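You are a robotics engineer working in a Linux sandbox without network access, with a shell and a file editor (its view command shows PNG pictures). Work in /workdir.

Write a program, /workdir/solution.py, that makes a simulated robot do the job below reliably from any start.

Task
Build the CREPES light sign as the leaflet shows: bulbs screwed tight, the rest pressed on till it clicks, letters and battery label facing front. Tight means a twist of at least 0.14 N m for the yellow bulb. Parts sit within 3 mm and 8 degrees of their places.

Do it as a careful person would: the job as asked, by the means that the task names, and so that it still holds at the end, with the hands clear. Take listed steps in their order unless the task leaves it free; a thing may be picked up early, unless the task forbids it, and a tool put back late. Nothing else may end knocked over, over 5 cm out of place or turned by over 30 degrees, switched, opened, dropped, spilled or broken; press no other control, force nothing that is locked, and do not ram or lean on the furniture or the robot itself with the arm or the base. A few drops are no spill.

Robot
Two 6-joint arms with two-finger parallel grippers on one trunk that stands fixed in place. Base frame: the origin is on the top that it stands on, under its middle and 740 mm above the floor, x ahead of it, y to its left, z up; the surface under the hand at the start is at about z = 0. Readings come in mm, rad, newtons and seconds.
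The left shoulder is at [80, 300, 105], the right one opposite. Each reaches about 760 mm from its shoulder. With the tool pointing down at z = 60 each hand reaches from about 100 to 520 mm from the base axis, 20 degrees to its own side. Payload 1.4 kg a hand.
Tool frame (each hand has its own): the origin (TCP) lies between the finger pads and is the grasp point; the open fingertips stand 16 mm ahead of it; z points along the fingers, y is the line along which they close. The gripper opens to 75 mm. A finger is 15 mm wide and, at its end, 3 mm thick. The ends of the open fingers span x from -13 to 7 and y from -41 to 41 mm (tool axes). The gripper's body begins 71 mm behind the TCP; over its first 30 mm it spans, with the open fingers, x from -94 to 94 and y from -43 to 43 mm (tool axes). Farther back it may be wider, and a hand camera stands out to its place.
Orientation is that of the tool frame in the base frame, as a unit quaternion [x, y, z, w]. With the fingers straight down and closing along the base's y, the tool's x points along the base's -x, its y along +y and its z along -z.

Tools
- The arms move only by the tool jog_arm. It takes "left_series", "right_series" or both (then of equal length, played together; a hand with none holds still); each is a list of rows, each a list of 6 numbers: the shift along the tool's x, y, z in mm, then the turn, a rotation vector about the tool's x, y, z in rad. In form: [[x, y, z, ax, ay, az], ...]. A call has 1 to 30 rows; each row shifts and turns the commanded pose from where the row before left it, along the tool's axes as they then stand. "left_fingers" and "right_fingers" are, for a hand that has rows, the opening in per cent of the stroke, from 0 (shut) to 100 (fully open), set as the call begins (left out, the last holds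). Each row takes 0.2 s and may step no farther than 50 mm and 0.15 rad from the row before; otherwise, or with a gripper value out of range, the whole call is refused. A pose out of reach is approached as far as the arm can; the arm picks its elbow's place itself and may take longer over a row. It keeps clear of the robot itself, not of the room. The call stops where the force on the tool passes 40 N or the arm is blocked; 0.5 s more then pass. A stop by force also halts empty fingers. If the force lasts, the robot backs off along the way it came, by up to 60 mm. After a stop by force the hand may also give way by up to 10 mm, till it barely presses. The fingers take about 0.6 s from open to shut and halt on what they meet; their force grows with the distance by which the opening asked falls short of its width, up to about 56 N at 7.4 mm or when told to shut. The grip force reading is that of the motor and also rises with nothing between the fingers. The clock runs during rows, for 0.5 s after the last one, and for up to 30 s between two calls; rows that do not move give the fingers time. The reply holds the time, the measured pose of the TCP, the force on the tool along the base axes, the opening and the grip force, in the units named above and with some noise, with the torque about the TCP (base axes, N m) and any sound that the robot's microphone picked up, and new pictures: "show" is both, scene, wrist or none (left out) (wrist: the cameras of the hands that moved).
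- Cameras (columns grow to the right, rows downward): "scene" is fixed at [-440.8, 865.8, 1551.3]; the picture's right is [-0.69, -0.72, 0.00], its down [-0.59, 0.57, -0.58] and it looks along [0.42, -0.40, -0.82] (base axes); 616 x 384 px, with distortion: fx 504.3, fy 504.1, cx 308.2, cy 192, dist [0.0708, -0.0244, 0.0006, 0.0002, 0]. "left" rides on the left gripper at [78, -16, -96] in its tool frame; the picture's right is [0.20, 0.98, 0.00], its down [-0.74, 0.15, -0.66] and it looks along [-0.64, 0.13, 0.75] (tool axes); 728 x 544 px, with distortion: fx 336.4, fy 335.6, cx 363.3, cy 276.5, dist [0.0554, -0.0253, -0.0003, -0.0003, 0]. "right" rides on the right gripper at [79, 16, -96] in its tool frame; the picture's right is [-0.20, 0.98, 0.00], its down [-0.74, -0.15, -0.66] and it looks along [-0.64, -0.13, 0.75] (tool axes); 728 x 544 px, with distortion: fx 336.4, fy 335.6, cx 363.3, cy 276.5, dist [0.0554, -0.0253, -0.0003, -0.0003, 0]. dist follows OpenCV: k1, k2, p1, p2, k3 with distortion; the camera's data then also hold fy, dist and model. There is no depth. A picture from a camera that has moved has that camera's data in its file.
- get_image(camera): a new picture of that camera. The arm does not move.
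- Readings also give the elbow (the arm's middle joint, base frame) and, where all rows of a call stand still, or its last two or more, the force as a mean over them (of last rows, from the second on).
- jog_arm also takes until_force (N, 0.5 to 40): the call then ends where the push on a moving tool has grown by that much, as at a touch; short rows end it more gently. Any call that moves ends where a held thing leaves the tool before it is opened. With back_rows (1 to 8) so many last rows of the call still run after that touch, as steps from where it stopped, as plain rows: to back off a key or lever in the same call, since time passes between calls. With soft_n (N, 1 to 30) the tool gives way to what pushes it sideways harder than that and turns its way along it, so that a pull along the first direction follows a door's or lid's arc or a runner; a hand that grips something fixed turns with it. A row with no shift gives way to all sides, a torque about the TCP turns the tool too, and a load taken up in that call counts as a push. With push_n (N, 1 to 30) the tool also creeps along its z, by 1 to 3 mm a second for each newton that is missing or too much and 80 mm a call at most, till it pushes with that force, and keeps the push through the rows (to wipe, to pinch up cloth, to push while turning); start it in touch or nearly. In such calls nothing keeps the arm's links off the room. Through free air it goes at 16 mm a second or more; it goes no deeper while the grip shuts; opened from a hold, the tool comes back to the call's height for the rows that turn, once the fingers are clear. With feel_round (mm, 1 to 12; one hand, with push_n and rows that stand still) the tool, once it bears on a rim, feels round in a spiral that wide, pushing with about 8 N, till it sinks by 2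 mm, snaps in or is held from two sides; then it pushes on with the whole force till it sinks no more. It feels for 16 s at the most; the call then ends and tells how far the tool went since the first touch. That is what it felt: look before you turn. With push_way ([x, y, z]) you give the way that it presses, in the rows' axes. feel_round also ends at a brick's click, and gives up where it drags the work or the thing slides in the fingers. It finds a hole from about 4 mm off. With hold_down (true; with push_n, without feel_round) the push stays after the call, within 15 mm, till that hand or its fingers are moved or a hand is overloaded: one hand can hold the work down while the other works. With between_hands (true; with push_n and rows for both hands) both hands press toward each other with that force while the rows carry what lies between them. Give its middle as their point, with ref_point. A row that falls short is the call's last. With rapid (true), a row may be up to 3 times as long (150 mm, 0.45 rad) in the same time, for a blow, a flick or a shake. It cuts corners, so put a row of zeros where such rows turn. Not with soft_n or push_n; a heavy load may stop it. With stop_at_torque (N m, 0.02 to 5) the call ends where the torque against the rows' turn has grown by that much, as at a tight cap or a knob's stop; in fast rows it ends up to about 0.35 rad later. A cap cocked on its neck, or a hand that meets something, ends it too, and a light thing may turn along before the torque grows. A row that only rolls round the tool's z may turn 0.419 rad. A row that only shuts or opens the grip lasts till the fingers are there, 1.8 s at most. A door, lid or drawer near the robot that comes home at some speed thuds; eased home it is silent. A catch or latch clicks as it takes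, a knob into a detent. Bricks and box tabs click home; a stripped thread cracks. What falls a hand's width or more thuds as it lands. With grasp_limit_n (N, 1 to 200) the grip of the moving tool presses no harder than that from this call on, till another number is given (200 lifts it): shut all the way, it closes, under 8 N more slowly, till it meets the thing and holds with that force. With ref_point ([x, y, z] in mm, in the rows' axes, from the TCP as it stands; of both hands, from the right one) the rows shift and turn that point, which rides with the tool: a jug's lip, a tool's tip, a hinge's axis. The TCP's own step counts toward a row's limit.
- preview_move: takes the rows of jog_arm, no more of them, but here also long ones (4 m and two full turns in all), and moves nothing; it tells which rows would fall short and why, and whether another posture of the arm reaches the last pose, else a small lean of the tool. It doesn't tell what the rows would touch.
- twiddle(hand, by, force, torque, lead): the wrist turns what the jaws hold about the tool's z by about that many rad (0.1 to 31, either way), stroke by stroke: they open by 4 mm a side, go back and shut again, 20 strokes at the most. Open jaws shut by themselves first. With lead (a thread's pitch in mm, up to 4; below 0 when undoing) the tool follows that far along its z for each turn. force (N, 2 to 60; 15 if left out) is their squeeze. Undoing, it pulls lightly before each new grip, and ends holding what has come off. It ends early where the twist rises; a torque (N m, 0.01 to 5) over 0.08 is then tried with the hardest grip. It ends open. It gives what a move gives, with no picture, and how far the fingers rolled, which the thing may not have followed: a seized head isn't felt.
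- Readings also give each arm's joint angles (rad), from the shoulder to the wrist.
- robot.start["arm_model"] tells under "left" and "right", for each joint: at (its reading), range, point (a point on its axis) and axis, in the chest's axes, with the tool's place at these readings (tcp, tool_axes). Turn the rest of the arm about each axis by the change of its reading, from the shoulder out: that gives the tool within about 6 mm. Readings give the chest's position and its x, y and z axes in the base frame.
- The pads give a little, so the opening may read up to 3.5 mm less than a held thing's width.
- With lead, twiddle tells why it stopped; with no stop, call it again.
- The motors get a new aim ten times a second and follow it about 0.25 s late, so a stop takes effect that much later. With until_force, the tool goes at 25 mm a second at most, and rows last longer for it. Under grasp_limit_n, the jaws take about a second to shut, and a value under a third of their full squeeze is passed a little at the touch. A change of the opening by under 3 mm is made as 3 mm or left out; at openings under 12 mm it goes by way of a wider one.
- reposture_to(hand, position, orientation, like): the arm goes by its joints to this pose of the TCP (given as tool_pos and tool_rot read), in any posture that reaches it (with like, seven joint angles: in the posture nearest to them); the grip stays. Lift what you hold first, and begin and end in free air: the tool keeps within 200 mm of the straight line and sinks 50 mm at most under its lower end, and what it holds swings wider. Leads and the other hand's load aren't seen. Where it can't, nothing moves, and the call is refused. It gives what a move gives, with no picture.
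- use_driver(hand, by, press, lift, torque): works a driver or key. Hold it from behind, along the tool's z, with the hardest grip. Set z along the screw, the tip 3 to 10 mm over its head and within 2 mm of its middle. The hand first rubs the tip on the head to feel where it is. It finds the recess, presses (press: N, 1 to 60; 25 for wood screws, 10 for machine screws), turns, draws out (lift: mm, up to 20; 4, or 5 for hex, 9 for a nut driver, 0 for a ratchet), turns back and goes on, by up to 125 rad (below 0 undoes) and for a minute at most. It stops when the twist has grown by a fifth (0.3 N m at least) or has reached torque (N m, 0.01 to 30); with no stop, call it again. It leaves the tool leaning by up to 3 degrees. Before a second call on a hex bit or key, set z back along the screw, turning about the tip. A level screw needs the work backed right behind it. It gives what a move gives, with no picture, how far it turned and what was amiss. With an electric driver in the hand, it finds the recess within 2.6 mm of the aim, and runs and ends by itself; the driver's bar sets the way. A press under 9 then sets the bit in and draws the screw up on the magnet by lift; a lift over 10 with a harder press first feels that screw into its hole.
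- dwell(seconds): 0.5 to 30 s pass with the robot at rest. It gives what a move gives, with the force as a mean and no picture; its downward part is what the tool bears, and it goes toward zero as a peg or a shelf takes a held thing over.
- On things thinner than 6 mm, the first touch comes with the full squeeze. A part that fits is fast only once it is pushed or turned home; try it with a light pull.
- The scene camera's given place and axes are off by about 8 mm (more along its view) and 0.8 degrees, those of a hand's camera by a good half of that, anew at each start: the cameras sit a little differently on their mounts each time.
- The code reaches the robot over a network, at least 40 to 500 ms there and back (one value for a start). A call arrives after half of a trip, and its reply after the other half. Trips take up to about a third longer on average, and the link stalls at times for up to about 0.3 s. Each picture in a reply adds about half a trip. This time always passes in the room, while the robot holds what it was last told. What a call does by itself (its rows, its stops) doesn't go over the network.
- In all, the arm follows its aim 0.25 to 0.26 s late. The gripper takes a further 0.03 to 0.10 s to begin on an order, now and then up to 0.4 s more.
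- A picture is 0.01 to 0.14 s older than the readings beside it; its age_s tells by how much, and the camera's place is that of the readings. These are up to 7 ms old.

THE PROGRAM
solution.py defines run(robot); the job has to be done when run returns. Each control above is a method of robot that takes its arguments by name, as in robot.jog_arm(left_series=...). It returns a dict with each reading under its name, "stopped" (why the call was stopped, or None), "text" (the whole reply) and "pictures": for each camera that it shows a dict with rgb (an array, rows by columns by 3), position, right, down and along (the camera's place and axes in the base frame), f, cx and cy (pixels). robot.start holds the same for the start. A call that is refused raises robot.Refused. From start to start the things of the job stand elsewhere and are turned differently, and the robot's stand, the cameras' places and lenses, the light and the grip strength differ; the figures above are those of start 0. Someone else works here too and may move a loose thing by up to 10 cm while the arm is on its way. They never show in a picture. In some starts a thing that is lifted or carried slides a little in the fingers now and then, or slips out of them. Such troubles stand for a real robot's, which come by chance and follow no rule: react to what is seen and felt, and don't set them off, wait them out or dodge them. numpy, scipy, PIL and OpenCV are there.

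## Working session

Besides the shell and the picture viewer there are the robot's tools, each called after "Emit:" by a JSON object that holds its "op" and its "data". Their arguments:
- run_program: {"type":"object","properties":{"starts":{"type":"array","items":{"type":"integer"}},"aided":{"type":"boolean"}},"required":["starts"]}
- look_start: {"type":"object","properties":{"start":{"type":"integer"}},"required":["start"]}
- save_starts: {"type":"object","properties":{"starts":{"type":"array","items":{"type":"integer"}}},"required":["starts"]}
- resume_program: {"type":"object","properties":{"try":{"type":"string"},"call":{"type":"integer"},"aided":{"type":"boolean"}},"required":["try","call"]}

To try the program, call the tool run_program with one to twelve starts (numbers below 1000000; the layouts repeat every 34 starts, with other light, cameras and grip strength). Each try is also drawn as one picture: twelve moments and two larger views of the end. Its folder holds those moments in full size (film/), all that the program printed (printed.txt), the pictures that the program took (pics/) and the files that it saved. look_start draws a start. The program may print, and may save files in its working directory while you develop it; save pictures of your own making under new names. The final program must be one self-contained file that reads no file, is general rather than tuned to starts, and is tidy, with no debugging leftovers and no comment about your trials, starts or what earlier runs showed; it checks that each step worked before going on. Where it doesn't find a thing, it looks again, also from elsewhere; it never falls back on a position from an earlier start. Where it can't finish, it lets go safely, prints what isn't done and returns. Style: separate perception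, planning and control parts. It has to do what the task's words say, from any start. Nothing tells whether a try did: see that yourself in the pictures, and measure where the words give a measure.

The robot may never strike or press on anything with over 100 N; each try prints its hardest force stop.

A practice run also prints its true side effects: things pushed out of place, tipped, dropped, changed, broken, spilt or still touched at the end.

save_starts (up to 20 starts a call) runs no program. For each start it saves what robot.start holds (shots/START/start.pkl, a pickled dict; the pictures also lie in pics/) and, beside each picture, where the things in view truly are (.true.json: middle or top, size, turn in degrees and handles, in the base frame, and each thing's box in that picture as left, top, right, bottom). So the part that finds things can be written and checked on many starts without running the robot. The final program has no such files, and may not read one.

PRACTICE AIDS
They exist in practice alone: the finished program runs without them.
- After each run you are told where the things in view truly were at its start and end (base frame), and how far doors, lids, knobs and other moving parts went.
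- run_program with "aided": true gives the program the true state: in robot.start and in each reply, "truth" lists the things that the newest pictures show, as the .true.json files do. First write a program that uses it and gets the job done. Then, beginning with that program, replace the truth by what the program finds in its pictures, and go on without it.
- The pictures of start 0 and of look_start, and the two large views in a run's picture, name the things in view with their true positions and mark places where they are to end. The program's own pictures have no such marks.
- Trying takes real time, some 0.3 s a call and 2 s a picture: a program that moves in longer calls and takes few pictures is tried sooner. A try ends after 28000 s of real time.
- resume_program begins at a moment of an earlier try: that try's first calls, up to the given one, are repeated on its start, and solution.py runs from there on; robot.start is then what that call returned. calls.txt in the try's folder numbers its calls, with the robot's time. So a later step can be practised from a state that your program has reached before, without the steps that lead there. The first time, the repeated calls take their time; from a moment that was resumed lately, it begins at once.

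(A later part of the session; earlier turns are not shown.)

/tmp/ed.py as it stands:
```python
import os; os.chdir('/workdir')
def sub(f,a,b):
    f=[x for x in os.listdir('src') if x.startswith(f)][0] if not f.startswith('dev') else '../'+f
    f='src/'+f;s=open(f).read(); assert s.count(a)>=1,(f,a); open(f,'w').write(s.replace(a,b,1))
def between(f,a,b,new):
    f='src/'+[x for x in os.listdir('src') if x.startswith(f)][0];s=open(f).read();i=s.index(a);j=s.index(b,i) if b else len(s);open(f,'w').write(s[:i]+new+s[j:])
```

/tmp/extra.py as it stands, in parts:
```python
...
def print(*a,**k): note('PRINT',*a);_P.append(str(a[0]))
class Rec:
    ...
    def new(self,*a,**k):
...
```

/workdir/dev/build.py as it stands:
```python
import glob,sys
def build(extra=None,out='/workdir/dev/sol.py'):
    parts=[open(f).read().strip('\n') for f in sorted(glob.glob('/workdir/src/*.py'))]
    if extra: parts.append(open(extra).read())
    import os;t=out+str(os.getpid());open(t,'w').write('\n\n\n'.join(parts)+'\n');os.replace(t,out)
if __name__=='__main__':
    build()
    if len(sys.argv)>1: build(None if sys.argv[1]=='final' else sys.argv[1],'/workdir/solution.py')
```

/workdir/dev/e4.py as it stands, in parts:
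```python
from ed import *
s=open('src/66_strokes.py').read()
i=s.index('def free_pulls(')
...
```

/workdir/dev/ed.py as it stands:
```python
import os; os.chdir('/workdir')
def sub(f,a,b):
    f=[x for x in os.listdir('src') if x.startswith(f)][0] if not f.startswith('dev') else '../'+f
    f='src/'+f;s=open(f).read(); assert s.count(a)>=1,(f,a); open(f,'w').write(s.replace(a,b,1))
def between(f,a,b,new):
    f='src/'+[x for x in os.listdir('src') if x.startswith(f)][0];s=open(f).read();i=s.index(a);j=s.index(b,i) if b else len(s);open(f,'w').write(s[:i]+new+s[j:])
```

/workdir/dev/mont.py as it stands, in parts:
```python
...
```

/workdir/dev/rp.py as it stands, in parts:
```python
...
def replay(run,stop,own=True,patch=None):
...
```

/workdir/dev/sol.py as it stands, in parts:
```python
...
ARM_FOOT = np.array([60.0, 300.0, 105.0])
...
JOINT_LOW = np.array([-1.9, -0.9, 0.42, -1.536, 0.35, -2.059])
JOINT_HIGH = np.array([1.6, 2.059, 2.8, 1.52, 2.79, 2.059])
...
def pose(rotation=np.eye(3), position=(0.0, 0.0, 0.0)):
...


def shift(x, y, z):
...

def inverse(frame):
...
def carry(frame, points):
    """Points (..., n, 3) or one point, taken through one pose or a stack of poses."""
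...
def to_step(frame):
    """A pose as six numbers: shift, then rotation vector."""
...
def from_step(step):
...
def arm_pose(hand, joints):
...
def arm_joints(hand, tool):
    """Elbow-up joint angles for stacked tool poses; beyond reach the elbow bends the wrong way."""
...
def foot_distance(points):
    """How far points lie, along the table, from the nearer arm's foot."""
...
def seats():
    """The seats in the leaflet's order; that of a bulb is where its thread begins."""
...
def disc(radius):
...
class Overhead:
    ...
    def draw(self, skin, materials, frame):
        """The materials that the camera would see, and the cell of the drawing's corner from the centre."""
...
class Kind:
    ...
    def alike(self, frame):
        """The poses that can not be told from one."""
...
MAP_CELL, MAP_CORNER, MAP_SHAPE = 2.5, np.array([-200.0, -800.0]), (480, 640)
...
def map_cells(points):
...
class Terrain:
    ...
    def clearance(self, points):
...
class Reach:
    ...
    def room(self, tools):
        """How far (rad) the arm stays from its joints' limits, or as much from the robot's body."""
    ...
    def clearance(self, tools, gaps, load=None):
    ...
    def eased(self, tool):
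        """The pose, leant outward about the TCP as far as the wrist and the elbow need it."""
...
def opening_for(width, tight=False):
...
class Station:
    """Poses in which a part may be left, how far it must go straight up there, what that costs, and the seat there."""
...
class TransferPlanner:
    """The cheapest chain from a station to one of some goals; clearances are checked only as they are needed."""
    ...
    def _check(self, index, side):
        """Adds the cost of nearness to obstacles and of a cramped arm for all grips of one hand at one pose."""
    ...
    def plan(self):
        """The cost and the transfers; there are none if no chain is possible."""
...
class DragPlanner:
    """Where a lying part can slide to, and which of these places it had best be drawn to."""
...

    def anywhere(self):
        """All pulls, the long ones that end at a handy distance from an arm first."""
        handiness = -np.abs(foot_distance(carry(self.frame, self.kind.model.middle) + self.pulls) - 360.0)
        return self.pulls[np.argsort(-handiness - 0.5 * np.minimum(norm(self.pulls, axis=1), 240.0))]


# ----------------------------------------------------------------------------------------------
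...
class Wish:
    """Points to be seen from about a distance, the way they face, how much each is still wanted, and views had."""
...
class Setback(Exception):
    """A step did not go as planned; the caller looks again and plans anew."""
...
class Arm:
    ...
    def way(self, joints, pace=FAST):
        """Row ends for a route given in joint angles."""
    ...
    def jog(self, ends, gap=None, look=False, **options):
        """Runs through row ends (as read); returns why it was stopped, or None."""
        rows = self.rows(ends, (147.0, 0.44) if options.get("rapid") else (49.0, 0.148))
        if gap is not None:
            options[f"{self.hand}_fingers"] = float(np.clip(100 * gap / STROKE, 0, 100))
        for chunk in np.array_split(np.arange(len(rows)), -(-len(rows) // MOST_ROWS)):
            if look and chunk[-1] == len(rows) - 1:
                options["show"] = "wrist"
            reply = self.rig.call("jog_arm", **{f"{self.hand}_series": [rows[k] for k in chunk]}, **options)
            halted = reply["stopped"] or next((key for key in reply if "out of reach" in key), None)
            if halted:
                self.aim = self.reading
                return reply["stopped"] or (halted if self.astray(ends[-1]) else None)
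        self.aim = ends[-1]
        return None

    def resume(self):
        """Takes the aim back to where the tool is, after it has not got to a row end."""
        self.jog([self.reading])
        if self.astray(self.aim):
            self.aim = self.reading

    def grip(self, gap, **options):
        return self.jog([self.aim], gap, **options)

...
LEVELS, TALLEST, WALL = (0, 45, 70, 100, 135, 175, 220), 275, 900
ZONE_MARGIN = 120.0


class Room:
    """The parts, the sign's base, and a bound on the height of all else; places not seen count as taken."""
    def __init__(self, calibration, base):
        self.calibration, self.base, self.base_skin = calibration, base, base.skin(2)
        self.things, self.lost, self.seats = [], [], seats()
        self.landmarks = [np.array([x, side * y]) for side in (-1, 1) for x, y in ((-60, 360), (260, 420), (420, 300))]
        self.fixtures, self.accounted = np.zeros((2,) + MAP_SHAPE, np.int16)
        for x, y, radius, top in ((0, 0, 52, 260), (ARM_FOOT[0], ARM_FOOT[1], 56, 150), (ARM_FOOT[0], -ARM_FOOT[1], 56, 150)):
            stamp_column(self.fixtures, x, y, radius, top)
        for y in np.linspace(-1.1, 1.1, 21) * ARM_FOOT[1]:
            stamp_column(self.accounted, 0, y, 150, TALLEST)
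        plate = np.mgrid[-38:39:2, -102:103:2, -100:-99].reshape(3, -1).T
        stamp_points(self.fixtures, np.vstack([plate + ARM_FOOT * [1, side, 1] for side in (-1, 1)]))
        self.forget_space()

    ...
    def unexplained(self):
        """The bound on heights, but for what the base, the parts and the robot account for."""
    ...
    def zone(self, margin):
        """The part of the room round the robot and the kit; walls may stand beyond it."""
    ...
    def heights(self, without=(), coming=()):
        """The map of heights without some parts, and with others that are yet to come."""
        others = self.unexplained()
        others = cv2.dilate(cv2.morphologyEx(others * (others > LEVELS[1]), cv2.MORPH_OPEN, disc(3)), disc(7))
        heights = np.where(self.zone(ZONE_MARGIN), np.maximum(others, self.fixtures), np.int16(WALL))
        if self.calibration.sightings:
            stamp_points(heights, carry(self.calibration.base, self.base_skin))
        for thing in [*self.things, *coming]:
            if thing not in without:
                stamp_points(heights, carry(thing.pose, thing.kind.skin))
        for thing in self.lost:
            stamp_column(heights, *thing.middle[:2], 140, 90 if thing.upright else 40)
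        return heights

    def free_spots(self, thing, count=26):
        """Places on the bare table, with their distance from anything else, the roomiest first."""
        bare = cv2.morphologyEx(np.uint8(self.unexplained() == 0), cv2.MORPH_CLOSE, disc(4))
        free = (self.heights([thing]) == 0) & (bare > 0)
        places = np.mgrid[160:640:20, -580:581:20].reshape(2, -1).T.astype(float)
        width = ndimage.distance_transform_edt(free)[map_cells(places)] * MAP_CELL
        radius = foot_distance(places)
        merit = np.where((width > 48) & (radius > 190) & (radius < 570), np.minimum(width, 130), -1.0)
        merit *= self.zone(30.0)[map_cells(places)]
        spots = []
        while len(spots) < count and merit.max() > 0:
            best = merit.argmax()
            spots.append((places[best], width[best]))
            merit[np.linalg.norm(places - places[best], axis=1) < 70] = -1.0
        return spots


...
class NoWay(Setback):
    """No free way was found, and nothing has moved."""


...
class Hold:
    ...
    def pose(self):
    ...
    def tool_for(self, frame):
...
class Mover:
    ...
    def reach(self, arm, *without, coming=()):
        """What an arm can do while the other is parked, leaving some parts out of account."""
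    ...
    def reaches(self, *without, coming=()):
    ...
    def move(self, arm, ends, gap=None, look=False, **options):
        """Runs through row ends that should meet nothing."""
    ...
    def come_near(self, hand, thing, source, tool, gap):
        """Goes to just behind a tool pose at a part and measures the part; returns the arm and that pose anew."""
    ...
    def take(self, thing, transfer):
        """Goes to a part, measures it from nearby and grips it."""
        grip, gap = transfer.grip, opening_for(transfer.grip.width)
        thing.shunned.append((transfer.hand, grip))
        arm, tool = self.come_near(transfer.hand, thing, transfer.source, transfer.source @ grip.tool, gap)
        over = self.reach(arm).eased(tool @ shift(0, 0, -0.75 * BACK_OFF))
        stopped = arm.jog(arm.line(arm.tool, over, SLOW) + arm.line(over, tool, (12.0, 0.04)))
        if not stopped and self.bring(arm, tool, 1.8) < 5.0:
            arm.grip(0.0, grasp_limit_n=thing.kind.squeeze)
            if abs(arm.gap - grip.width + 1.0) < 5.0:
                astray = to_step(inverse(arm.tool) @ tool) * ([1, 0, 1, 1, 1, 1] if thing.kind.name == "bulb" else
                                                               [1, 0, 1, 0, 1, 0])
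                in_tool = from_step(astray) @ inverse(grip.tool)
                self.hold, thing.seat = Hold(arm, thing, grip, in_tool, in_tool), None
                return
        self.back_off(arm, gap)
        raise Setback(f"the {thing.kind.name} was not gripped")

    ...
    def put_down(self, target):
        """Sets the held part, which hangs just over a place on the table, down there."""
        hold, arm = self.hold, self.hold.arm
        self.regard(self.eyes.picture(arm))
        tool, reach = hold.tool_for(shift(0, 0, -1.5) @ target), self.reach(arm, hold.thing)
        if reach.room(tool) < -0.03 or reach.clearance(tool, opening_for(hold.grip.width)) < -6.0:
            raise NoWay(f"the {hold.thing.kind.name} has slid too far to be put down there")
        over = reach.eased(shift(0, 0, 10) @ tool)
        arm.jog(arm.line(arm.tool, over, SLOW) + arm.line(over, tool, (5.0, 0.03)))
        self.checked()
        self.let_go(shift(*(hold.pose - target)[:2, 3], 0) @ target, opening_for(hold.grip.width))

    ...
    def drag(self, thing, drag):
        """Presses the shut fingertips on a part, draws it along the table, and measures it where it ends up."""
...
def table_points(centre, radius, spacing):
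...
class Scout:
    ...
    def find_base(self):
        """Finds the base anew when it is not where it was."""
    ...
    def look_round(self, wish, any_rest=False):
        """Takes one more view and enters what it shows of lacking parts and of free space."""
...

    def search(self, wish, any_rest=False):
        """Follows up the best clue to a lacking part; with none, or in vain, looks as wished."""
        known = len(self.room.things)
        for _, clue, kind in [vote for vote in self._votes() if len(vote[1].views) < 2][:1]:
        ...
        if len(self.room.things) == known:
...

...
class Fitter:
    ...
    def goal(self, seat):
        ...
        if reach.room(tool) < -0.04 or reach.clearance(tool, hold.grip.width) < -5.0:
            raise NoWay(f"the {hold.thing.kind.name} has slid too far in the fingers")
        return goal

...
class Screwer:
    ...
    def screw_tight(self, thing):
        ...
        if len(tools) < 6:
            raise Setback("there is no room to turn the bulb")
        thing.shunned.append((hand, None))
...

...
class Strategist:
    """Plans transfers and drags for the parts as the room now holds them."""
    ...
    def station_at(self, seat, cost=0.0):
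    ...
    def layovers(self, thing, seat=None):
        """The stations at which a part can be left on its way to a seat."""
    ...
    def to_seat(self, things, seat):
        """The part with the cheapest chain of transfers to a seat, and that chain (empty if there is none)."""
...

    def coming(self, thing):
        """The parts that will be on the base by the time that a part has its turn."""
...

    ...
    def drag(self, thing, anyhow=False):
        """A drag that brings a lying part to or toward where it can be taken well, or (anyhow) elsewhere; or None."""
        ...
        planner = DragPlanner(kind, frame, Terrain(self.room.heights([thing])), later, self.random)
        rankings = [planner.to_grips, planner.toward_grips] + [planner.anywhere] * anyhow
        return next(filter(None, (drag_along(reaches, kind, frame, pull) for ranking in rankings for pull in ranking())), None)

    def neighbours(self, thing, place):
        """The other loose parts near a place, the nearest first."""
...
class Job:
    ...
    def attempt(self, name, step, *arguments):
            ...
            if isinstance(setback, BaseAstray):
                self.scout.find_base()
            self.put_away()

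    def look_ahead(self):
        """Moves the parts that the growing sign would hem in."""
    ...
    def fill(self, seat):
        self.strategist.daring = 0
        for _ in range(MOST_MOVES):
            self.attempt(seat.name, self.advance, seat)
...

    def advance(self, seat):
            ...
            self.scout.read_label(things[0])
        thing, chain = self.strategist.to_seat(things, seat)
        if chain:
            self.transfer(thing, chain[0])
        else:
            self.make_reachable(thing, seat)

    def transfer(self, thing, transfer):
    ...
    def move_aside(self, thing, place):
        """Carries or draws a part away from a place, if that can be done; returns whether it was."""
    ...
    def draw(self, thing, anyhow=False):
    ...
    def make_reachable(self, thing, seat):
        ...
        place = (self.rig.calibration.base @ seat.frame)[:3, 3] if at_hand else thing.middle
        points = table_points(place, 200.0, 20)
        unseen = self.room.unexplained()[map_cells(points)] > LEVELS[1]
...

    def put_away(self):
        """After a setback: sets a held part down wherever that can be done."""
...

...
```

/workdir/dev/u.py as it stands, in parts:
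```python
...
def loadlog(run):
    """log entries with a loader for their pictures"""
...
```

```bash
cd /workdir/dev; cat > t26.py <<'E'
from u import *
L=loadlog(sys.argv[1]);a,b=int(sys.argv[2]),int(sys.argv[3]);h=sys.argv[4]
def rd(o): return pose(Rotation.from_quat(o[h+'_tool_rot']).as_matrix(),o[h+'_tool_pos'])
aim=rd(L[0][2])
for i in range(1,b+1):
    n,kw,o=L[i]
    if h+'_series' not in kw: continue
    for r in kw[h+'_series']: aim=aim@from_step(np.array(r))
    if o['stopped'] : aim=rd(o)
    if i>=a:
        d=to_step(inverse(rd(o))@aim);R=rd(o)[:3,:3]
        print(i,'aim-read',(R@d[:3]).round(1),(57.3*R@d[3:]).round(1),'q',np.round(o[h+'_joint angles'],2),[k for k in o if ' ' in k and 'joint angles' not in k and 'chest' not in k])
E
python3 t26.py 015_start27 312 340 left | cut -c1-150; python3 -c "
from u import *
print(JOINT_LOW,JOINT_HIGH)"
```

```text
312 aim-read [-0.9  1.6 -1.3] [ 0.2 -0.1 -0.1] q [-0.34  0.52  0.    1.41  0.84  2.06  0.76] ['left_mean force', 'right_mean force', "left joints allo
313 aim-read [-1.4 -0.4  0.1] [ 0.8  0.2 -0.4] q [-0.28  0.11  0.    0.61  1.46  2.07 -1.06] ["left joints allow a turn about the tool's z of"]
314 aim-read [-1.7 -0.6 -3.2] [ 0.1  0.1 -0.5] q [ 0.24  0.51  0.    0.97  1.46  0.97 -1.44] ["left joints allow a turn about the tool's z of"]
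315 aim-read [-2.3  0.3 -3.6] [ 0.4 -0.1 -0.2] q [ 0.26  0.56  0.    0.96  1.5   1.02 -1.49] ["left joints allow a turn about the tool's z of"]
316 aim-read [-1.6 -0.3 -1.5] [ 0.4  0.6 -0.4] q [ 0.26  0.58  0.    0.96  1.51  1.02 -1.49] ["left joints allow a turn about the tool's z of"]
317 aim-read [-2.6  0.7 -3.6] [ 0.5  1.2 -0.2] q [ 0.26  0.6   0.    0.92  1.53  1.03 -1.48] ["left joints allow a turn about the tool's z of"]
318 aim-read [-1.9  0.9  0.7] [ 1.   1.7 -0.4] q [ 0.26  0.58  0.    0.97  1.5   1.02 -1.48] ["left joints allow a turn about the tool's z of"]
319 aim-read [-1.6  0.6 -1.4] [ 1.   1.7 -0.5] q [ 0.26  0.59  0.    0.94  1.53  1.02 -1.49] ["left joints allow a turn about the tool's z of"]
320 aim-read [-2.6  1.  -1. ] [ 1.1  1.9 -0.6] q [ 0.26  0.6   0.    0.93  1.53  1.03 -1.48] ["left joints allow a turn about the tool's z of"]
321 aim-read [ 0.3  2.4 -8.9] [ 2.1  2.  -1. ] q [ 0.26  0.58  0.    1.    1.49  1.01 -1.48] ["left joints allow a turn about the tool's z of"]
322 aim-read [-0.3  2.9  1.1] [ 1.9  1.8 -0.7] q [ 0.26  0.6   0.    0.93  1.54  1.01 -1.49] ["left joints allow a turn about the tool's z of"]
323 aim-read [-1.  2.  1.] [ 2.2  2.1 -0.4] q [ 0.25  0.59  0.    0.96  1.52  1.01 -1.5 ] ["left joints allow a turn about the tool's z of"]
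324 aim-read [-1.3  2.2 -0.6] [ 2.3  2.7 -0.5] q [ 0.26  0.59  0.    0.95  1.52  1.02 -1.5 ] ["left joints allow a turn about the tool's z of"]
325 aim-read [-0.5  2.6  3.5] [ 2.8  3.  -0.5] q [ 0.26  0.59  0.    0.98  1.51  1.02 -1.5 ] ["left joints allow a turn about the tool's z of"]
326 aim-read [ 1.3 -0.4 -0.9] [ 2.   2.9 -0.7] q [ 0.25  0.49  0.    1.14  1.38  1.   -1.49] ["left joints allow a turn about the tool's z of"]
327 aim-read [1.  1.  3.2] [ 3.1  3.2 -0.6] q [ 0.24  0.39  0.    1.18  1.33  0.97 -1.49] ["left joints allow a turn about the tool's z of"]
328 aim-read [1.  1.  3.2] [ 3.1  3.2 -0.7] q [ 0.24  0.39  0.    1.18  1.33  0.97 -1.49] ['left_mean force', 'right_mean force', "left joints allow a
329 aim-read [-5.6  9.7 10.3] [ 3.2  3.5 -0.6] q [ 1.06  0.16  0.    1.82  1.13  1.05 -1.7 ] ["left joints allow a turn about the tool's z of"]
330 aim-read [-1.1  3.5  1.2] [ 2.2  1.6 -1.1] q [ 1.07  0.13  0.    1.88  1.04  1.06 -1.67] ["left joints allow a turn about the tool's z of"]
331 aim-read [-5.   9.7 11. ] [3.2 3.3 0.1] q [ 1.06  0.08  0.    1.92  0.96  1.06 -1.41] ["left joints allow a turn about the tool's z of"]
332 aim-read [-2.3  7.2  0.6] [ 3.4  1.8 -0.8] q [ 1.08  0.05  0.    1.99  0.85  1.07 -1.38] ["left joints allow a turn about the tool's z of"]
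333 aim-read [-4.7 10.  10.6] [3.3 3.5 0.2] q [ 1.07  0.04  0.    1.95  0.89  1.11 -1.12] ["left joints allow a turn about the tool's z of"]
334 aim-read [-5.6  9.7  8.5] [ 3.4  3.1 -0.6] q [ 1.08  0.05  0.    1.96  0.85  1.13 -1.12] ["left joints allow a turn about the tool's z of"]
335 aim-read [-5.5  9.7  8.5] [ 3.4  3.1 -0.6] q [ 1.08  0.05  0.    1.96  0.85  1.13 -1.12] ['left_mean force', 'right_mean force', "left joints allo
336 aim-read [-5.9  9.3  5. ] [ 3.3  2.9 -0.4] q [ 1.06  0.03  0.    2.01  0.83  1.1  -1.1 ] ["left joints allow a turn about the tool's z of"]
337 aim-read [-6.3  9.4  8.7] [ 3.5  3.  -0.5] q [ 1.06  0.03  0.    2.03  0.81  1.1  -1.1 ] ['left_mean force', 'right_mean force', "left joints allo
338 aim-read [-5.4  8.4 11.5] [ 3.3  3.3 -0.8] q [ 1.   -0.02  0.    1.94  0.98  1.09 -1.17] ["left joints allow a turn about the tool's z of"]
339 aim-read [-4.2  8.8 11.3] [ 3.6  3.  -0.1] q [1.21 0.09 0.   1.79 1.06 1.75 0.58] ["left joints allow a turn about the tool's z of"]
340 aim-read [-6.3 10.4  8.8] [ 3.2  3.7 -0.7] q [1.19 0.13 0.   1.88 0.93 1.74 0.52] ["left joints allow a turn about the tool's z of"]
[-1.9  -0.9   0.42 -1.54  0.35 -2.06] [1.6  2.06 2.8  1.52 2.79 2.06]
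```

```bash
cd /workdir/dev; grep -n "JOINT_LOW" ../src/*.py | cut -c1-170; sed -n '/^def arm_joints/,/^def body_gap/p' ../src/10*.py; python3 - <<'E'
from u import *
L=loadlog('015_start27');print([j['range'] for j in L[0][2]['arm_model']['left']['joints']] if 'joints' in L[0][2]['arm_model']['left'] else L[0][2]['arm_model']['left'].keys())
h='left'
def rd(o): return pose(Rotation.from_quat(o[h+'_tool_rot']).as_matrix(),o[h+'_tool_pos'])
for i in range(315,322):
    aim=rd(L[i-1][2]);out=[]
    for r in L[i][1][h+'_series']: aim=aim@from_step(np.array(r));out.append(arm_joints(h,aim)[3])
    print(i,np.round(out[-6:],3).tolist(),arm_joints(h,rd(L[i][2]))[3].round(3))
E
```

```text
../src/10_geometry.py:14:JOINT_LOW = np.array([-1.9, -0.9, 0.42, -1.536, 0.35, -2.059])
../src/10_geometry.py:160:def joint_room(joints, low=JOINT_LOW, high=JOINT_HIGH):
../src/60_space.py:50:        self.low, self.high = JOINT_LOW - np.minimum(error, 0.0), JOINT_HIGH - np.maximum(error, 0.0)
def arm_joints(hand, tool):
    """Elbow-up joint angles for stacked tool poses; beyond reach the elbow bends the wrong way."""
    side = SIDE[hand]
    rotation = tool[..., :3, :3]
    wrist = tool[..., :3, 3] - rotation @ WRIST_TO_TCP - ARM_FOOT * [1, side, 1]
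    yaw = np.arctan2(wrist[..., 1], wrist[..., 0])
    local = turn(2, -yaw) @ rotation
    sway = -np.arcsin(np.clip(local[..., 1, 2], -1, 1))
    pitch = np.arctan2(local[..., 0, 2], local[..., 2, 2])
    roll = np.arctan2(local[..., 1, 0], local[..., 1, 1])
    out = np.hypot(wrist[..., 0], wrist[..., 1]) - SHOULDER_OFFSET - WRIST_LINK * np.sin(pitch)
    high = wrist[..., 2] - WRIST_LINK * np.cos(pitch)
    cosine = (out ** 2 + high ** 2 - UPPER_ARM ** 2 - FOREARM ** 2) / (2 * UPPER_ARM * FOREARM)
    bend = np.arccos(np.clip(cosine, -1, 1)) - np.clip(cosine - 1, 0, 1)
    lift = np.arctan2(out, high) - np.arctan2(FOREARM * np.sin(bend), UPPER_ARM + FOREARM * np.cos(bend))
    elbow = bend + FOREARM_BEND
    return np.stack([-side * yaw, lift, elbow, wrap(pitch - lift - elbow), np.pi / 2 - side * sway, -side * roll], -1)


def foot_distance(points):
    """How far points lie, along the table, from the nearer arm's foot."""
    return np.linalg.norm(points[..., None, :2] - ARM_FOOT[:2] * [[1, 1], [1, -1]], axis=-1).min(-1)


def body_gap(hand, joints):
dict_keys(['at', 'range', 'point', 'axis', 'slides', 'tcp', 'tool_axes'])
315 [1.464, 1.483, 1.49, 1.49] 1.5
316 [1.539, 1.579, 1.579, 1.545, 1.545] 1.509
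317 [1.571, 1.571, 1.539, 1.539] 1.534
318 [1.578, 1.578, 1.546, 1.546] 1.497
319 [1.549, 1.549, 1.519, 1.519] 1.527
320 [1.568, 1.568, 1.537, 1.537] 1.532
321 [1.519, 1.506, 1.494, 1.482] 1.488
```

```bash
cd /workdir/dev; python3 - <<'E'
from u import *
L=loadlog('015_start27')
for h in('left','right'): print(np.round(L[0][2]['arm_model'][h]['range'],3).tolist())
E
sed -n 8,20p ../src/10*.py; sed -n '/^def body_gap/,$p' ../src/10*.py; sed -n 60,145p ../src/60*.py
```

```text
[[-2.583, 3.019], [-1.536, 2.059], [0.0, 0.0], [0.035, 3.054], [-1.536, 1.536], [0.035, 3.107], [-2.059, 2.059]]
[[-2.583, 3.019], [-1.536, 2.059], [0.0, 0.0], [0.035, 3.054], [-1.536, 1.536], [0.035, 3.107], [-2.059, 2.059]]
UP = np.array([0.0, 0.0, 1.0])

ARM_FOOT = np.array([60.0, 300.0, 105.0])
SHOULDER_OFFSET, UPPER_ARM, FOREARM, FOREARM_BEND, WRIST_LINK = 20.0, 264.0, 252.2, 0.2402, 74.0
WRIST_TO_TCP = np.array([44.0, 0.0, 166.2])
# The joints' ranges, narrowed to keep off the stretched elbow, the wrist's singularity and the post.
JOINT_LOW = np.array([-1.9, -0.9, 0.42, -1.536, 0.35, -2.059])
JOINT_HIGH = np.array([1.6, 2.059, 2.8, 1.52, 2.79, 2.059])


def turn(axis, angle):
    """Rotation matrices about a coordinate axis (0, 1 or 2)."""
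    angle = np.asarray(angle, float)
def body_gap(hand, joints):
    """How far (mm) a hand stays from where the robot would halt it, to keep clear of its own foot and post."""
    tool, points, _ = arm_chain(hand, joints)
    offset = carry(tool, [-25.0, 0.0, -75.0]) - ARM_FOOT * [1, SIDE[hand], 0]
    foot = np.hypot(norm(offset[..., :2], axis=-1), np.maximum(offset[..., 2] - 80.0, 0.0))
    post = np.minimum(norm(points[..., 3:5, :2], axis=-1).min(-1), norm(tool[..., :2, 3], axis=-1))
    return np.minimum(foot - 175.0, post - 105.0)


def joint_room(joints, low=JOINT_LOW, high=JOINT_HIGH):
    """How far (rad) stacked joint angles stay from their limits."""
    return np.minimum(joints - low, high - joints).min(-1)
    def clearances(self, tools, gaps, load=None):
        """Of each point of the hand, of the arm, and of what the hand holds (load, in the tool frame)."""
        parts = [self.terrain.clearances(carry(tools, self.shape.opened(gaps)), self.shape.margins),
                 self.terrain.clearances(self.shape.arm(arm_joints(self.hand, tools)))]
        if load is not None:
            points = carry(tools, load)
            parts.append(np.minimum(self.terrain.clearances(points), points[..., 2] - 3.0))
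        return np.concatenate(parts, -1)

    def clearance(self, tools, gaps, load=None):
        return self.clearances(tools, gaps, load).min(-1)

    def eased(self, tool):
        """The pose, leant outward about the TCP as far as the wrist and the elbow need it."""
        for _ in range(12):
            joints = self.joints(tool)
            excess = max(joints[3] - self.high[3] + 0.02, 0.15 * (self.low[2] - joints[2]))
            if excess <= 0:
                break
            axis = arm_chain(self.hand, joints)[2][3]
            tool = pose(Rotation.from_rotvec(-axis * (0.5 * excess + 0.004)).as_matrix() @ tool[:3, :3], tool[:3, 3])
        return tool

    def lifting_room(self, tools, lift):
        """The room at poses and that much higher; none where the fingers would not point down."""
        room = np.full(tools.shape[:-2], -1.0)
        likely = (tools[..., 2, 2] < -0.25) & (norm(tools[..., :2, 3] - ARM_FOOT[:2] * [1, SIDE[self.hand]], axis=-1) < 770)
        likely[likely] = joint_room(arm_joints(self.hand, tools[likely])) > -0.15
        lifted = tools[likely]
        lifted[:, 2, 3] += np.broadcast_to(lift, likely.shape)[likely]
        room[likely] = np.minimum(self.room(tools[likely]), self.room(lifted))
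        return room

    def entry_clearance(self, tools, gaps):
        """The clearance of the hand as it comes to poses along its own axis."""
        clear = np.min([self.clearance(tools @ shift(0, 0, -back), gaps) for back in (0, 20, BACK_OFF)], 0)
        behind = self.joints(tools @ shift(0, 0, -BACK_OFF))
        within = ((behind > self.low) & (behind < self.high))[..., [0, 4, 5]].all(-1)
        return np.where(within & (body_gap(self.hand, behind) > 0), clear, -1.0)

    def raised(self, joints, rise, draw_in=0.0):
        tool = arm_pose(self.hand, joints)
        inward = unit((ARM_FOOT * [1, SIDE[self.hand], 1] - tool[:3, 3]) * [1, 1, 0])
        moved = arm_joints(self.hand, shift(*(rise * UP + draw_in * inward)) @ tool)
        moved[[0, 4, 5]] = joints[[0, 4, 5]]
        moved[1:4] += max(self.low[2] + 0.1 - moved[2], 0.0) * np.array([-0.5, 1.0, -0.5])
        return np.clip(moved, self.low + 0.02, self.high - 0.02)

    def ways(self, start, end):
        """The corners of ways from start to end that are worth trying, the plainest first."""
        yield [start, end]
        heights = [arm_pose(self.hand, joints)[2, 3] for joints in (start, end)]
        for draw_in, rise in product((0.0, 90.0), (0.0, 35.0, 70.0, 110.0, 160.0, 230.0)):
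            yield [start, *(self.raised(joints, max(heights) + rise - height, draw_in)
                            for joints, height in zip((start, end), heights)), end]
        random = np.random.default_rng(0)
        for _ in range(150):
            first, last = (self.raised(joints, random.uniform(10, 160), random.uniform(-40, 80)) for joints in (start, end))
            middle = first + (last - first) * random.uniform(0, 1, 6).round(1)
            yield [start, first, self.raised(middle, random.uniform(0, 160), random.uniform(-40, 160)), last, end]

    def leeway(self, path, gap, load):
        """By how much a path is clearer than is wanted, and than is needed; near its ends less is asked."""
        tools = self.calibration.true_tool(self.hand, path)
        clear = np.c_[self.clearances(tools, gap, load), body_gap(self.hand, path)]
        gone = np.concatenate([[0.0], np.cumsum(norm(np.diff(tools[:, :3, 3], axis=0), axis=1))])
        wanted, needed = np.full(len(path), 15.0), np.full(len(path), LEAST_CLEARANCE)
        for ahead, away in ((slice(None), gone), (slice(None, None, -1), gone[-1] - gone[::-1])):
            rows = clear[ahead]
            rows -= np.minimum(rows[0], 0.0) * (np.logical_and.accumulate(rows < LEAST_CLEARANCE) & (away < 120.0)[:, None])
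        for end, away in ((clear[0].min(), gone), (clear[-1].min(), gone[-1] - gone)):
            wanted, needed = np.minimum(wanted, end - 2.0 + 0.12 * away), np.minimum(needed, end - 2.0 + 0.03 * away)
        return np.min(clear.min(1) - wanted), np.min(clear.min(1) - needed)

    def route(self, start, end, gap, load=None):
        """Joint angles, closely spaced, along a free way from start to end; None if none is found."""
        best, best_spare = None, -np.inf
        for count, corners in enumerate(self.ways(start, end)):
            path = np.vstack([start] + [np.linspace(a, b, 2 + int(np.abs(b - a).max() / 0.025))[1:]
                                        for a, b in zip(corners, corners[1:])])
            spare, least = self.leeway(path, gap, load)
            if spare > best_spare and least >= 0:
                best, best_spare = path, spare
            if best_spare >= -0.15 * max(count - 12, 0):
                break
        return best
```

```bash
cd /workdir; cat > /tmp/e.py <<'E'
import sys;sys.path.insert(0,'/workdir/dev')
from ed import *
sub('10','''# The joints' ranges, narrowed to keep off the stretched elbow, the wrist's singularity and the post.
''','''# The joints' ranges; then narrowed to keep off the stretched elbow, the wrist's singularity and the post.
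JOINT_RANGE = np.array([[-2.58, -1.535, 0.28, -1.535, 0.04, -2.058], [3.01, 2.058, 3.05, 1.535, 3.1, 2.058]])
''')
sub('70','''        """Runs through row ends (as read); returns why it was stopped, or None."""
''','''        """Runs through row ends (as read), kept within the joints' ranges; returns why it was stopped, or None."""
        ends = list(arm_pose(self.hand, np.clip(arm_joints(self.hand, np.array(ends)), *JOINT_RANGE)))
''')
between('70','    def resume(self):','    def grip(self','''    def resume(self):
        """Takes the aim back to where the tool is, after it has not got to a row end."""
        if self.strained:
            self.jog([self.reading])
        self.aim = self.reading

''')
E
python3 /tmp/e.py; sed -n '/def resume/,/def correct/p' src/70*.py; for a in "17 23[0-9]|24[0-9]" "21 2[6-9]|3[0-9]|4[0-4]"; do set -- $a; grep -E "^($2) " runs/015_start$1/notes.txt | cut -c1-140 | sed 's/  */ /g'| grep -v " look " | head -14; done
```

```text
    def resume(self):
        """Takes the aim back to where the tool is, after it has not got to a row end."""
        if self.strained:
            self.jog([self.reading])
        self.aim = self.reading

    def grip(self, gap, **options):
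        return self.jog([self.aim], gap, **options)

    def correct(self, tool, pace=SLOW, look=False):
230 646s sight battery 0.74 61 [-1.4 -1.8 0.1 0.6 -0.3 1.8]
230 646s label (np.float64(-1.0), np.float64(1.0))
230 646s PLAN battery [319. -21. 38.] l/125>[390. 144. 15.]l l/55>[320. 60. 1.]u r/0>[ 144. -129. 30.]u cpu 15.4
232 668s sight battery 0.89 101 [-2.4 0.8 1.4 0. 0.2 3.1]
235 673s took 39.80 [ 1. 0. -0.7 -0. 0.1 -0. ] F [-0.3, 0.2, 1.2]
236 677s held [ 0.8 -0.1 -1.1 -1. -0.2 -0.7] gap 39.80 1 0.97/91 0.97/91
236 677s PRINT battery: the battery has slid too far to be put down there
238 679s held [ 0.6 -0.1 -1.2 -0.1 0.6 -0.7] gap 39.80 1 0.98/61 0.98/61
239 684s held [ 0.9 -0. -1.4 0.2 1. -0.4] gap 39.80 1 0.93/88 0.93/88
242 688s put
242 688s PLAN battery [401. 300. 38.] l/120>[390. 144. 15.]l l/55>[320. 60. 1.]u r/0>[ 144. -129. 30.]u cpu 16.6
243 706s sight battery 0.96 101 [ 0.1 -0.2 1.5 0.1 -0. 0. ]
246 710s took 39.60 [-0.8 -0. -0.9 0. -0.1 -0. ] F [-1.1, 0.6, 2.0]
247 715s held [-1.4 -0. 0.3 -1.1 -1.7 -0.8] gap 39.60 1 0.99/92 0.99/92
26 131s sight battery 0.35 43 [-2.7 0.7 6.5 0.1 -1.3 0. ]
26 131s PRINT battery: the battery is not where it was
29 140s things bat(461,-125)0.8
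29 140s ASIDE battery [ 462. -125. 15.] r>[ 470. -244. 15.]
31 149s sight battery 0.93 122 [ 0.3 -2. 1. 1.1 -0.2 -0.3]
33 153s took 39.70 [-1.2 0. 0.2 0. -0. 0. ] F [-0.2, 0.5, 1.1]
34 156s held SLID [ 6.9 -0.2 -4.5 -2.4 -27.8 0.8] gap 39.20 11 0.34/38 0.59/59
34 156s PRINT battery: the battery has slid too far to be put down there
36 159s held [-0.1 -0.1 -0.6 -0.2 -0.3 -0.2] gap 39.20 11 0.38/33 0.57/48
37 162s REPLY stopped in row 6 (right hand): the force on the tool changed by as much as was asked; the commanded pose now lies on the row
41 168s things bat(473,-271)0.7
41 168s PLAN bulb 1 [ 407. -397. 37.] r/16>[432. 56. 42.]u cpu 4.6
42 179s sight bulb 0.97 58 [-4.9 -1. -0.9 0. -0. -0.1]
```

```bash
cd /workdir; cat > /tmp/e.py <<'E'
import sys;sys.path.insert(0,'/workdir/dev')
from ed import *
s=open('src/78_room.py').read();i=s.index('    def free_spots(')
open('src/78_room.py','w').write(s[:i]+'''    def free_spots(self, thing):
        """Places on the bare table with their distance from anything else: the roomiest, and the nearest to both arms."""
        bare = cv2.morphologyEx(np.uint8(self.unexplained() == 0), cv2.MORPH_CLOSE, disc(4))
        free = (self.heights([thing]) == 0) & (bare > 0)
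        places = np.mgrid[160:640:20, -580:581:20].reshape(2, -1).T.astype(float)
        width = ndimage.distance_transform_edt(free)[map_cells(places)] * MAP_CELL
        radius = foot_distance(places)
        usable = (width > (36 if thing.kind.round else 48)) & (radius > 190) & (radius < 570) & self.zone(30.0)[map_cells(places)]
        shared = np.minimum(width, 70) - norm(np.abs(places) - ARM_FOOT[:2] * [1, -1], axis=1)
        spots = []
        for merit, count, spacing in ((np.minimum(width, 130), 24, 70), (shared, 8, 35)):
            left = usable.copy()
            for _ in range(count):
                if left.any():
                    best = np.flatnonzero(left)[merit[left].argmax()]
                    spots.append((places[best], width[best]))
                    left &= norm(places - places[best], axis=1) >= spacing
        return spots
''')
sub('86','''        rankings = [planner.to_grips, planner.toward_grips] + [planner.anywhere] * anyhow
''','''        rankings = [planner.anywhere] if anyhow else [planner.to_grips, planner.toward_grips]
''')
between('66','    def anywhere(self):','\0','') if False else None
s=open('src/66_strokes.py').read();i=s.index('    def anywhere(self):')
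open('src/66_strokes.py','w').write(s[:i]+'''    def anywhere(self):
        """All pulls; first the long ones that end in the open, near the middle and at a handy distance from an arm."""
        ends = carry(self.frame, self.kind.model.middle) + self.pulls
        merit = 8.0 * self.terrain.clearance(self.outline + self.pulls[:, None]) + 0.5 * np.minimum(norm(self.pulls, axis=1), 160.0)
        return self.pulls[np.argsort(np.abs(foot_distance(ends) - 340.0) + 0.5 * np.abs(ends[:, 1]) - merit)]
''')
sub('80','''        grip, gap = transfer.grip, opening_for(transfer.grip.width)
        thing.shunned.append((transfer.hand, grip))
        arm, tool = self.come_near(transfer.hand, thing, transfer.source, transfer.source @ grip.tool, gap)
''','''        grip, reach = transfer.grip, self.reach(self.rig.arms[transfer.hand], thing)
        tool, wide = transfer.source @ grip.tool, opening_for(grip.width)
        gap = max((wide, wide - 4.0, wide - 8.0), key=lambda gap: min(reach.clearance(tool, gap), 10.0))
        thing.shunned.append((transfer.hand, grip))
        arm, tool = self.come_near(transfer.hand, thing, transfer.source, tool, gap)
''')
sub('80','''        tool, reach = hold.tool_for(shift(0, 0, -1.5) @ target), self.reach(arm, hold.thing)
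        if reach.room(tool) < -0.03 or reach.clearance(tool, opening_for(hold.grip.width)) < -6.0:
            raise NoWay(f"the {hold.thing.kind.name} has slid too far to be put down there")
        over = reach.eased(shift(0, 0, 10) @ tool)
''','''        tool, reach = hold.tool_for(target), self.reach(arm, hold.thing)
        if reach.room(tool) < -0.03 or reach.clearance(tool, opening_for(hold.grip.width)) < -6.0:
            raise NoWay(f"the {hold.thing.kind.name} has slid too far to be put down there")
        over, tool = reach.eased(shift(0, 0, 8.5) @ tool), shift(0, 0, -1.5) @ tool
''')
sub('90','''        thing, chain = self.strategist.to_seat(things, seat)
        if chain:
''','''        thing, chain = self.strategist.to_seat(things, seat)
        if len(thing.shunned) > 2 and self.draw(thing, anyhow=True):
            return
        if chain:
''')
E
python3 /tmp/e.py; cd dev; python3 build.py; cat > t21.py <<'E'
from rp import *
import types
m,job=replay('015_start18',207)
n=types.ModuleType('n');sys.modules['n']=n;exec(open('/workdir/dev/sol.py').read(),n.__dict__)
m.Room.free_spots=n.Room.free_spots;m.DragPlanner.anywhere=n.DragPlanner.anywhere;m.Strategist.drag=n.Strategist.drag
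th=[t for t in job.room.things if t.kind.name=='knob'][0];seat=job.room.seats[4]
print([p.tolist() for p,w in job.room.free_spots(th)][-8:])
t,c=job.strategist.to_seat([th],seat);print([(x.hand,x.target[:3,3].round()) for x in c])
d=job.strategist.drag(th,True);print(th.middle,d.pull)
E
python3 t21.py | tail -3
```

```text
[[160.0, 120.0], [160.0, -120.0], [200.0, 120.0], [300.0, 100.0], [260.0, -140.0], [360.0, 80.0], [300.0, -140.0], [320.0, 140.0]]
[]
[ 432.6 -295.9   10.5] [-100.8  149.1    0. ]
```

```bash
cd /workdir/dev; cat >> t21.py <<'E'
st=job.strategist;lay=st.layovers(th,seat)
tp=m.TransferPlanner(th.kind,st.reaches(th),m.Station(th.kind.alike(th.pose),12.),lay,[st.station_at(seat)])
for i in range(len(tp.poses)):
    if tp.station[i]==0 or tp.station[i]>len(lay)-8:
        for s in(0,1): tp._check(i,s)
for k in [0,*range(len(lay)-7,len(lay)+2)]:
    c=tp.costs[tp.station==k];print(tp.stations[k].poses[0,:3,3].round(),[np.isfinite(c[:,s]).sum(0)[:26:2].tolist() for s in(0,1)])
E
python3 t21.py | tail -10
```

```text
[ 433. -296.    0.] [[0, 0, 0, 0, 0, 0, 0, 0, 0, 0, 0, 0, 0], [5, 7, 11, 13, 12, 15, 16, 8, 6, 4, 3, 1, 0]]
[160. 120.   0.] [[0, 0, 0, 0, 11, 9, 9, 6, 4, 4, 0, 0, 0], [0, 0, 0, 0, 8, 11, 7, 2, 1, 0, 0, 0, 0]]
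[ 160. -120.    0.] [[0, 0, 0, 0, 2, 4, 1, 0, 0, 0, 0, 0, 0], [0, 0, 0, 0, 1, 0, 1, 1, 2, 1, 0, 0, 0]]
[200. 120.   0.] [[0, 0, 0, 0, 14, 9, 8, 6, 3, 1, 0, 0, 0], [0, 0, 0, 0, 9, 9, 14, 2, 0, 0, 0, 0, 0]]
[300. 100.   0.] [[0, 0, 0, 0, 5, 2, 6, 6, 6, 1, 0, 0, 0], [0, 0, 0, 0, 4, 4, 5, 3, 1, 0, 0, 0, 0]]
[ 260. -140.    0.] [[0, 0, 0, 0, 3, 2, 0, 0, 0, 0, 0, 0, 0], [0, 0, 0, 0, 3, 0, 0, 0, 0, 0, 0, 0, 0]]
[360.  80.   0.] [[0, 0, 0, 0, 1, 2, 3, 3, 0, 0, 0, 0, 0], [0, 0, 0, 0, 1, 2, 0, 0, 0, 0, 0, 0, 0]]
[ 300. -140.    0.] [[0, 0, 0, 0, 0, 0, 0, 0, 0, 0, 0, 0, 0], [0, 0, 0, 0, 2, 1, 1, 2, 2, 2, 0, 0, 0]]
[320. 140.   0.] [[0, 0, 0, 0, 10, 13, 6, 6, 3, 1, 0, 0, 0], [0, 0, 0, 0, 3, 0, 0, 0, 0, 0, 0, 0, 0]]
[498. -11.  34.] [[0, 0, 0, 0, 0, 0, 0, 0, 0, 0, 0, 0, 0], [0, 0, 0, 0, 0, 0, 0, 0, 0, 0, 0, 0, 0]]
```

```bash
cd /workdir; grep -n "NoWay" src/*.py | cut -c1-120; cat > /tmp/e.py <<'E'
import sys;sys.path.insert(0,'/workdir/dev')
from ed import *
sub('86','''    def coming(self, thing):''','''    def shut_in(self, thing, seat):
        """Whether no hand has room to hold a part in a seat."""
        station = self.station_at(seat)
        return not TransferPlanner(thing.kind, self.reaches(thing), station, [], [station]).plan()[1]

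    def coming(self, thing):''')
sub('78','''ZONE_MARGIN = 120.0
''','''ZONE_MARGIN = 120.0
# How many cells of the map the arms keep from what is not known: as a rule, and where there is no other way.
USUAL_BERTH, LEAST_BERTH = 7, 2
''')
sub('78',"self.things, self.lost, self.seats = [], [], seats()","self.things, self.lost, self.seats, self.berth = [], [], seats(), USUAL_BERTH")
sub('78',"cv2.MORPH_OPEN, disc(3)), disc(7))","cv2.MORPH_OPEN, disc(3)), disc(self.berth))")
sub('80','''"""No free way was found, and nothing has moved."""''','''"""There is not room enough for a move."""''')
sub('80','''raise NoWay(f"the {hold.thing.kind.name} has slid too far to''','''raise Setback(f"the {hold.thing.kind.name} has slid too far to''')
sub('82','''raise NoWay(f"the {hold.thing.kind.name} has slid too far in''','''raise Setback(f"the {hold.thing.kind.name} has slid too far in''')
sub('85','''raise Setback("there is no room to turn the bulb")''','''raise NoWay("there is no room to turn the bulb")''')
sub('90','''                self.scout.find_base()
            self.put_away()''','''                self.scout.find_base()
            if isinstance(setback, NoWay):
                self.room.berth = max(self.room.berth - 1, LEAST_BERTH)
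            self.put_away()''')
sub('90','''        self.strategist.daring = 0
''','''        self.strategist.daring, self.room.berth = 0, USUAL_BERTH
''')
between('90','        points = table_points(place, 200.0, 20)','    def put_away','''        if len(thing.views) < 2 + self.strategist.daring // 5 and self.scout.explore(place, thing.views):
            return
        if any(self.move_aside(other, place) for other in self.strategist.neighbours(thing, place)):
            return
        if not self.strategist.shut_in(thing, seat) and self.draw(thing, anyhow=True):
            return
        self.scout.explore(place, thing.views)
        raise NoWay(f"no way was found to bring the {thing.kind.name} to its place")

''')
sub('81','''    def search(self, wish, any_rest=False):''','''    def explore(self, place, tried):
        """Takes a new view of what has not yet been seen free round a place; returns whether there was any such."""
        points = table_points(place, 200.0, 20)
        unseen = self.room.unexplained()[map_cells(points)] > LEVELS[1]
        if unseen.any():
            self.look_round(Wish(points[unseen], 300.0, tried=tried))
        return unseen.any()

    def search(self, wish, any_rest=False):''')
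E
python3 /tmp/e.py; cd dev; python3 build.py; cat ../src/67*.py; cat > t21.py <<'E'
from rp import *
import types
m,job=replay('015_start18',207)
n=types.ModuleType('n');sys.modules['n']=n;exec(open('/workdir/dev/sol.py').read(),n.__dict__)
m.Room.heights=n.Room.heights;m.Strategist.shut_in=n.Strategist.shut_in
th=[t for t in job.room.things if t.kind.name=='knob'][0];seat=job.room.seats[4]
for b in range(7,1,-1):
    job.room.berth=b;print(b,job.strategist.shut_in(th,seat),[(x.hand,x.target[:3,3].round()) for x in job.strategist.to_seat([th],seat)[1]])
E
python3 t21.py | tail -6
```

```text
src/80_moves.py:9:class NoWay(Setback):
src/80_moves.py:73:            raise NoWay(f"no free way for the {arm.hand} arm")
src/80_moves.py:199:            raise NoWay(f"the {hold.thing.kind.name} has slid too far to be put down there")
src/82_fitting.py:58:            raise NoWay(f"the {hold.thing.kind.name} has slid too far in the fingers")
# ----------------------------------------------------------------------------------------------
# Planning: where to look from
# ----------------------------------------------------------------------------------------------

VIEW_LOW, VIEW_HIGH = np.array([-1.4, -0.35, 0.6, 0.4, 0.6, -1.95]), np.array([1.3, 1.1, 2.4, 1.48, 2.54, 1.95])


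@dataclass
class Wish:
    """Points to be seen from about a distance, the way they face, how much each is still wanted, and views had."""
    points: np.ndarray
    distance: float
    facing: np.ndarray = field(default_factory=UP.copy)
    weights: np.ndarray = 1.0
    tried: list = field(default_factory=list)

    def quality(self, cameras):
        """How well (0 to 1) each camera would show each point in the part of its picture above the fingers."""
        seen = carry(inverse(cameras), self.points)
        across, down = np.moveaxis(seen[..., :2] / np.maximum(seen[..., 2:], 1.0), -1, 0)
        framed = ramp(np.abs(across), 1.0, 0.85) * ramp(down, -0.76, -0.64) * ramp(down - 0.35 * np.abs(across), -0.1, -0.2)
        length = np.linalg.norm(seen, axis=-1)
        square_on = (cameras[:, None, :3, 3] - self.points) @ self.facing / length
        near = ramp(length / self.distance, 2.4, 1.0) * ramp(length / self.distance, 0.4, 0.75)
        return framed * near * ramp(square_on, 0.15 + 0.2 * self.facing[2], 0.85)


class ViewFinder:
    """A stock of poses of one hand in which its camera looks down on the table."""

    def __init__(self, hand, mount, random):
        joints = random.uniform(VIEW_LOW, VIEW_HIGH, (24000, 6))
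        tools = arm_pose(hand, joints)
        gaze = (tools @ mount)[:, 2, :3] @ unit([0.0, -0.42, 1.0])
        usable = (gaze < -0.5) & (tools[:, 2, 3] > 70) & (SIDE[hand] * tools[:, 1, 3] > -130)
        self.hand, self.joints, self.tools, self.cameras = hand, joints[usable], tools[usable], tools[usable] @ mount

    def ranked(self, reach, now, wish):
        """(merit, hand, joint readings) of the best free views."""
        ends = np.stack([self.tools[:, :3, 3], self.cameras[:, :3, 3]], 1)
        options = np.flatnonzero(reach.terrain.clearance(ends) > 20.0)[:1500000 // len(wish.points)]
        quality = wish.quality(self.cameras[options]) * wish.weights
        discount = 1 - 0.07 * np.abs(self.joints[options] - now).max(1)
        for hand, joints in wish.tried:
            if hand == self.hand:
                discount *= ramp(np.linalg.norm(self.joints[options] - joints, axis=1), 0.2, 1.2)
        best = np.argsort(-quality.sum(1) * discount)[:200]
        options, quality, discount = options[best], quality[best], discount[best]
        for share in (0.1, 0.2, 0.35):
            between = wish.points + share * (self.cameras[options, None, :3, 3] - wish.points)
            quality *= np.where(reach.terrain.heights[map_cells(between)][..., 0] < between[..., 2] + 10.0, 1.0, 0.6)
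        tools = self.tools[options]
        joints = reach.joints(tools)
        merits = quality.sum(1) * discount * (reach.room(tools) > 0.02) * (reach.clearance(tools, STROKE) > 14.0)
        return [(merits[k], self.hand, joints[k]) for k in np.argsort(-merits)[:6] if merits[k] > 0]
7 True []
6 True []
5 False [('right', array([498., -11.,  34.]))]
4 False [('right', array([498., -11.,  34.]))]
3 False [('right', array([498., -11.,  34.]))]
2 False [('right', array([498., -11.,  34.]))]
```

```bash
cd /workdir
cd dev; cat > t27.py <<'E'
from rp import *
import re
for s in sys.argv[1:]:
    run='015_start'+s;N=open(f'/workdir/runs/{run}/notes.txt').read().split('\n');old=[l for l in N if ' things ' in l][0];i=int(old.split()[0])
    m,job=replay(run,i,own=False);new=[l for l in m._N if ' things ' in l][:1]
    f=lambda l:sorted(re.findall(r'(\w+)\((-?\d+),(-?\d+)\)',l))
    a,b=f(old),f(new[0]) if new else []
    print(s,len(a),len(b),[(x,y) for x,y in zip(a,b) if x[0]!=y[0] or abs(int(x[1])-int(y[1]))+abs(int(x[2])-int(y[2]))>6],re.findall(r'(?:bat|kno)\S+',old),re.findall(r'(?:bat|kno)\S+',new[0]) if new else '')
E
(python3 t27.py 17 18 19 20 21 23 | grep -v real > /tmp/a1.txt) & python3 t27.py 24 25 26 27 28 | grep -v real > /tmp/a2.txt; wait; cat /tmp/a1.txt /tmp/a2.txt | cut -c1-220
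```

```text
17 12 12 [] ['kno(600,-308)0.8', 'bat(222,-363)0.6'] ['kno(600,-308)0.8', 'bat(222,-363)0.6']
18 12 12 [] ['bat(234,-193)2.1', 'kno(432,-295)0.7'] ['bat(234,-193)2.1', 'kno(432,-295)0.7']
19 8 9 [] ['bat(433,132)1.8'] ['bat(433,132)1.8', 'kno(157,-140)0.5']
20 11 11 [] ['bat(201,-192)0.9', 'kno(302,-216)0.8'] ['bat(201,-192)0.9', 'kno(302,-216)0.8']
21 12 12 [] ['kno(378,-254)1.3', 'bat(524,-148)0.8'] ['kno(378,-254)1.3', 'bat(524,-148)0.9']
23 12 12 [] ['kno(309,-268)0.8', 'bat(602,-395)0.6'] ['kno(309,-268)0.8', 'bat(602,-395)0.6']
24 10 10 [] ['bat(644,-305)1.0'] ['bat(644,-305)1.0']
25 12 12 [] ['bat(544,26)0.9', 'kno(281,-350)0.7'] ['bat(544,26)1.1', 'kno(281,-350)0.7']
26 11 11 [] ['bat(210,-79)1.3'] ['bat(210,-79)1.3']
27 12 12 [] ['bat(261,-7)0.8', 'kno(286,-346)0.4'] ['bat(261,-7)0.8', 'kno(286,-346)0.4']
28 10 10 [] ['bat(246,-218)1.3'] ['bat(246,-218)1.3']
```

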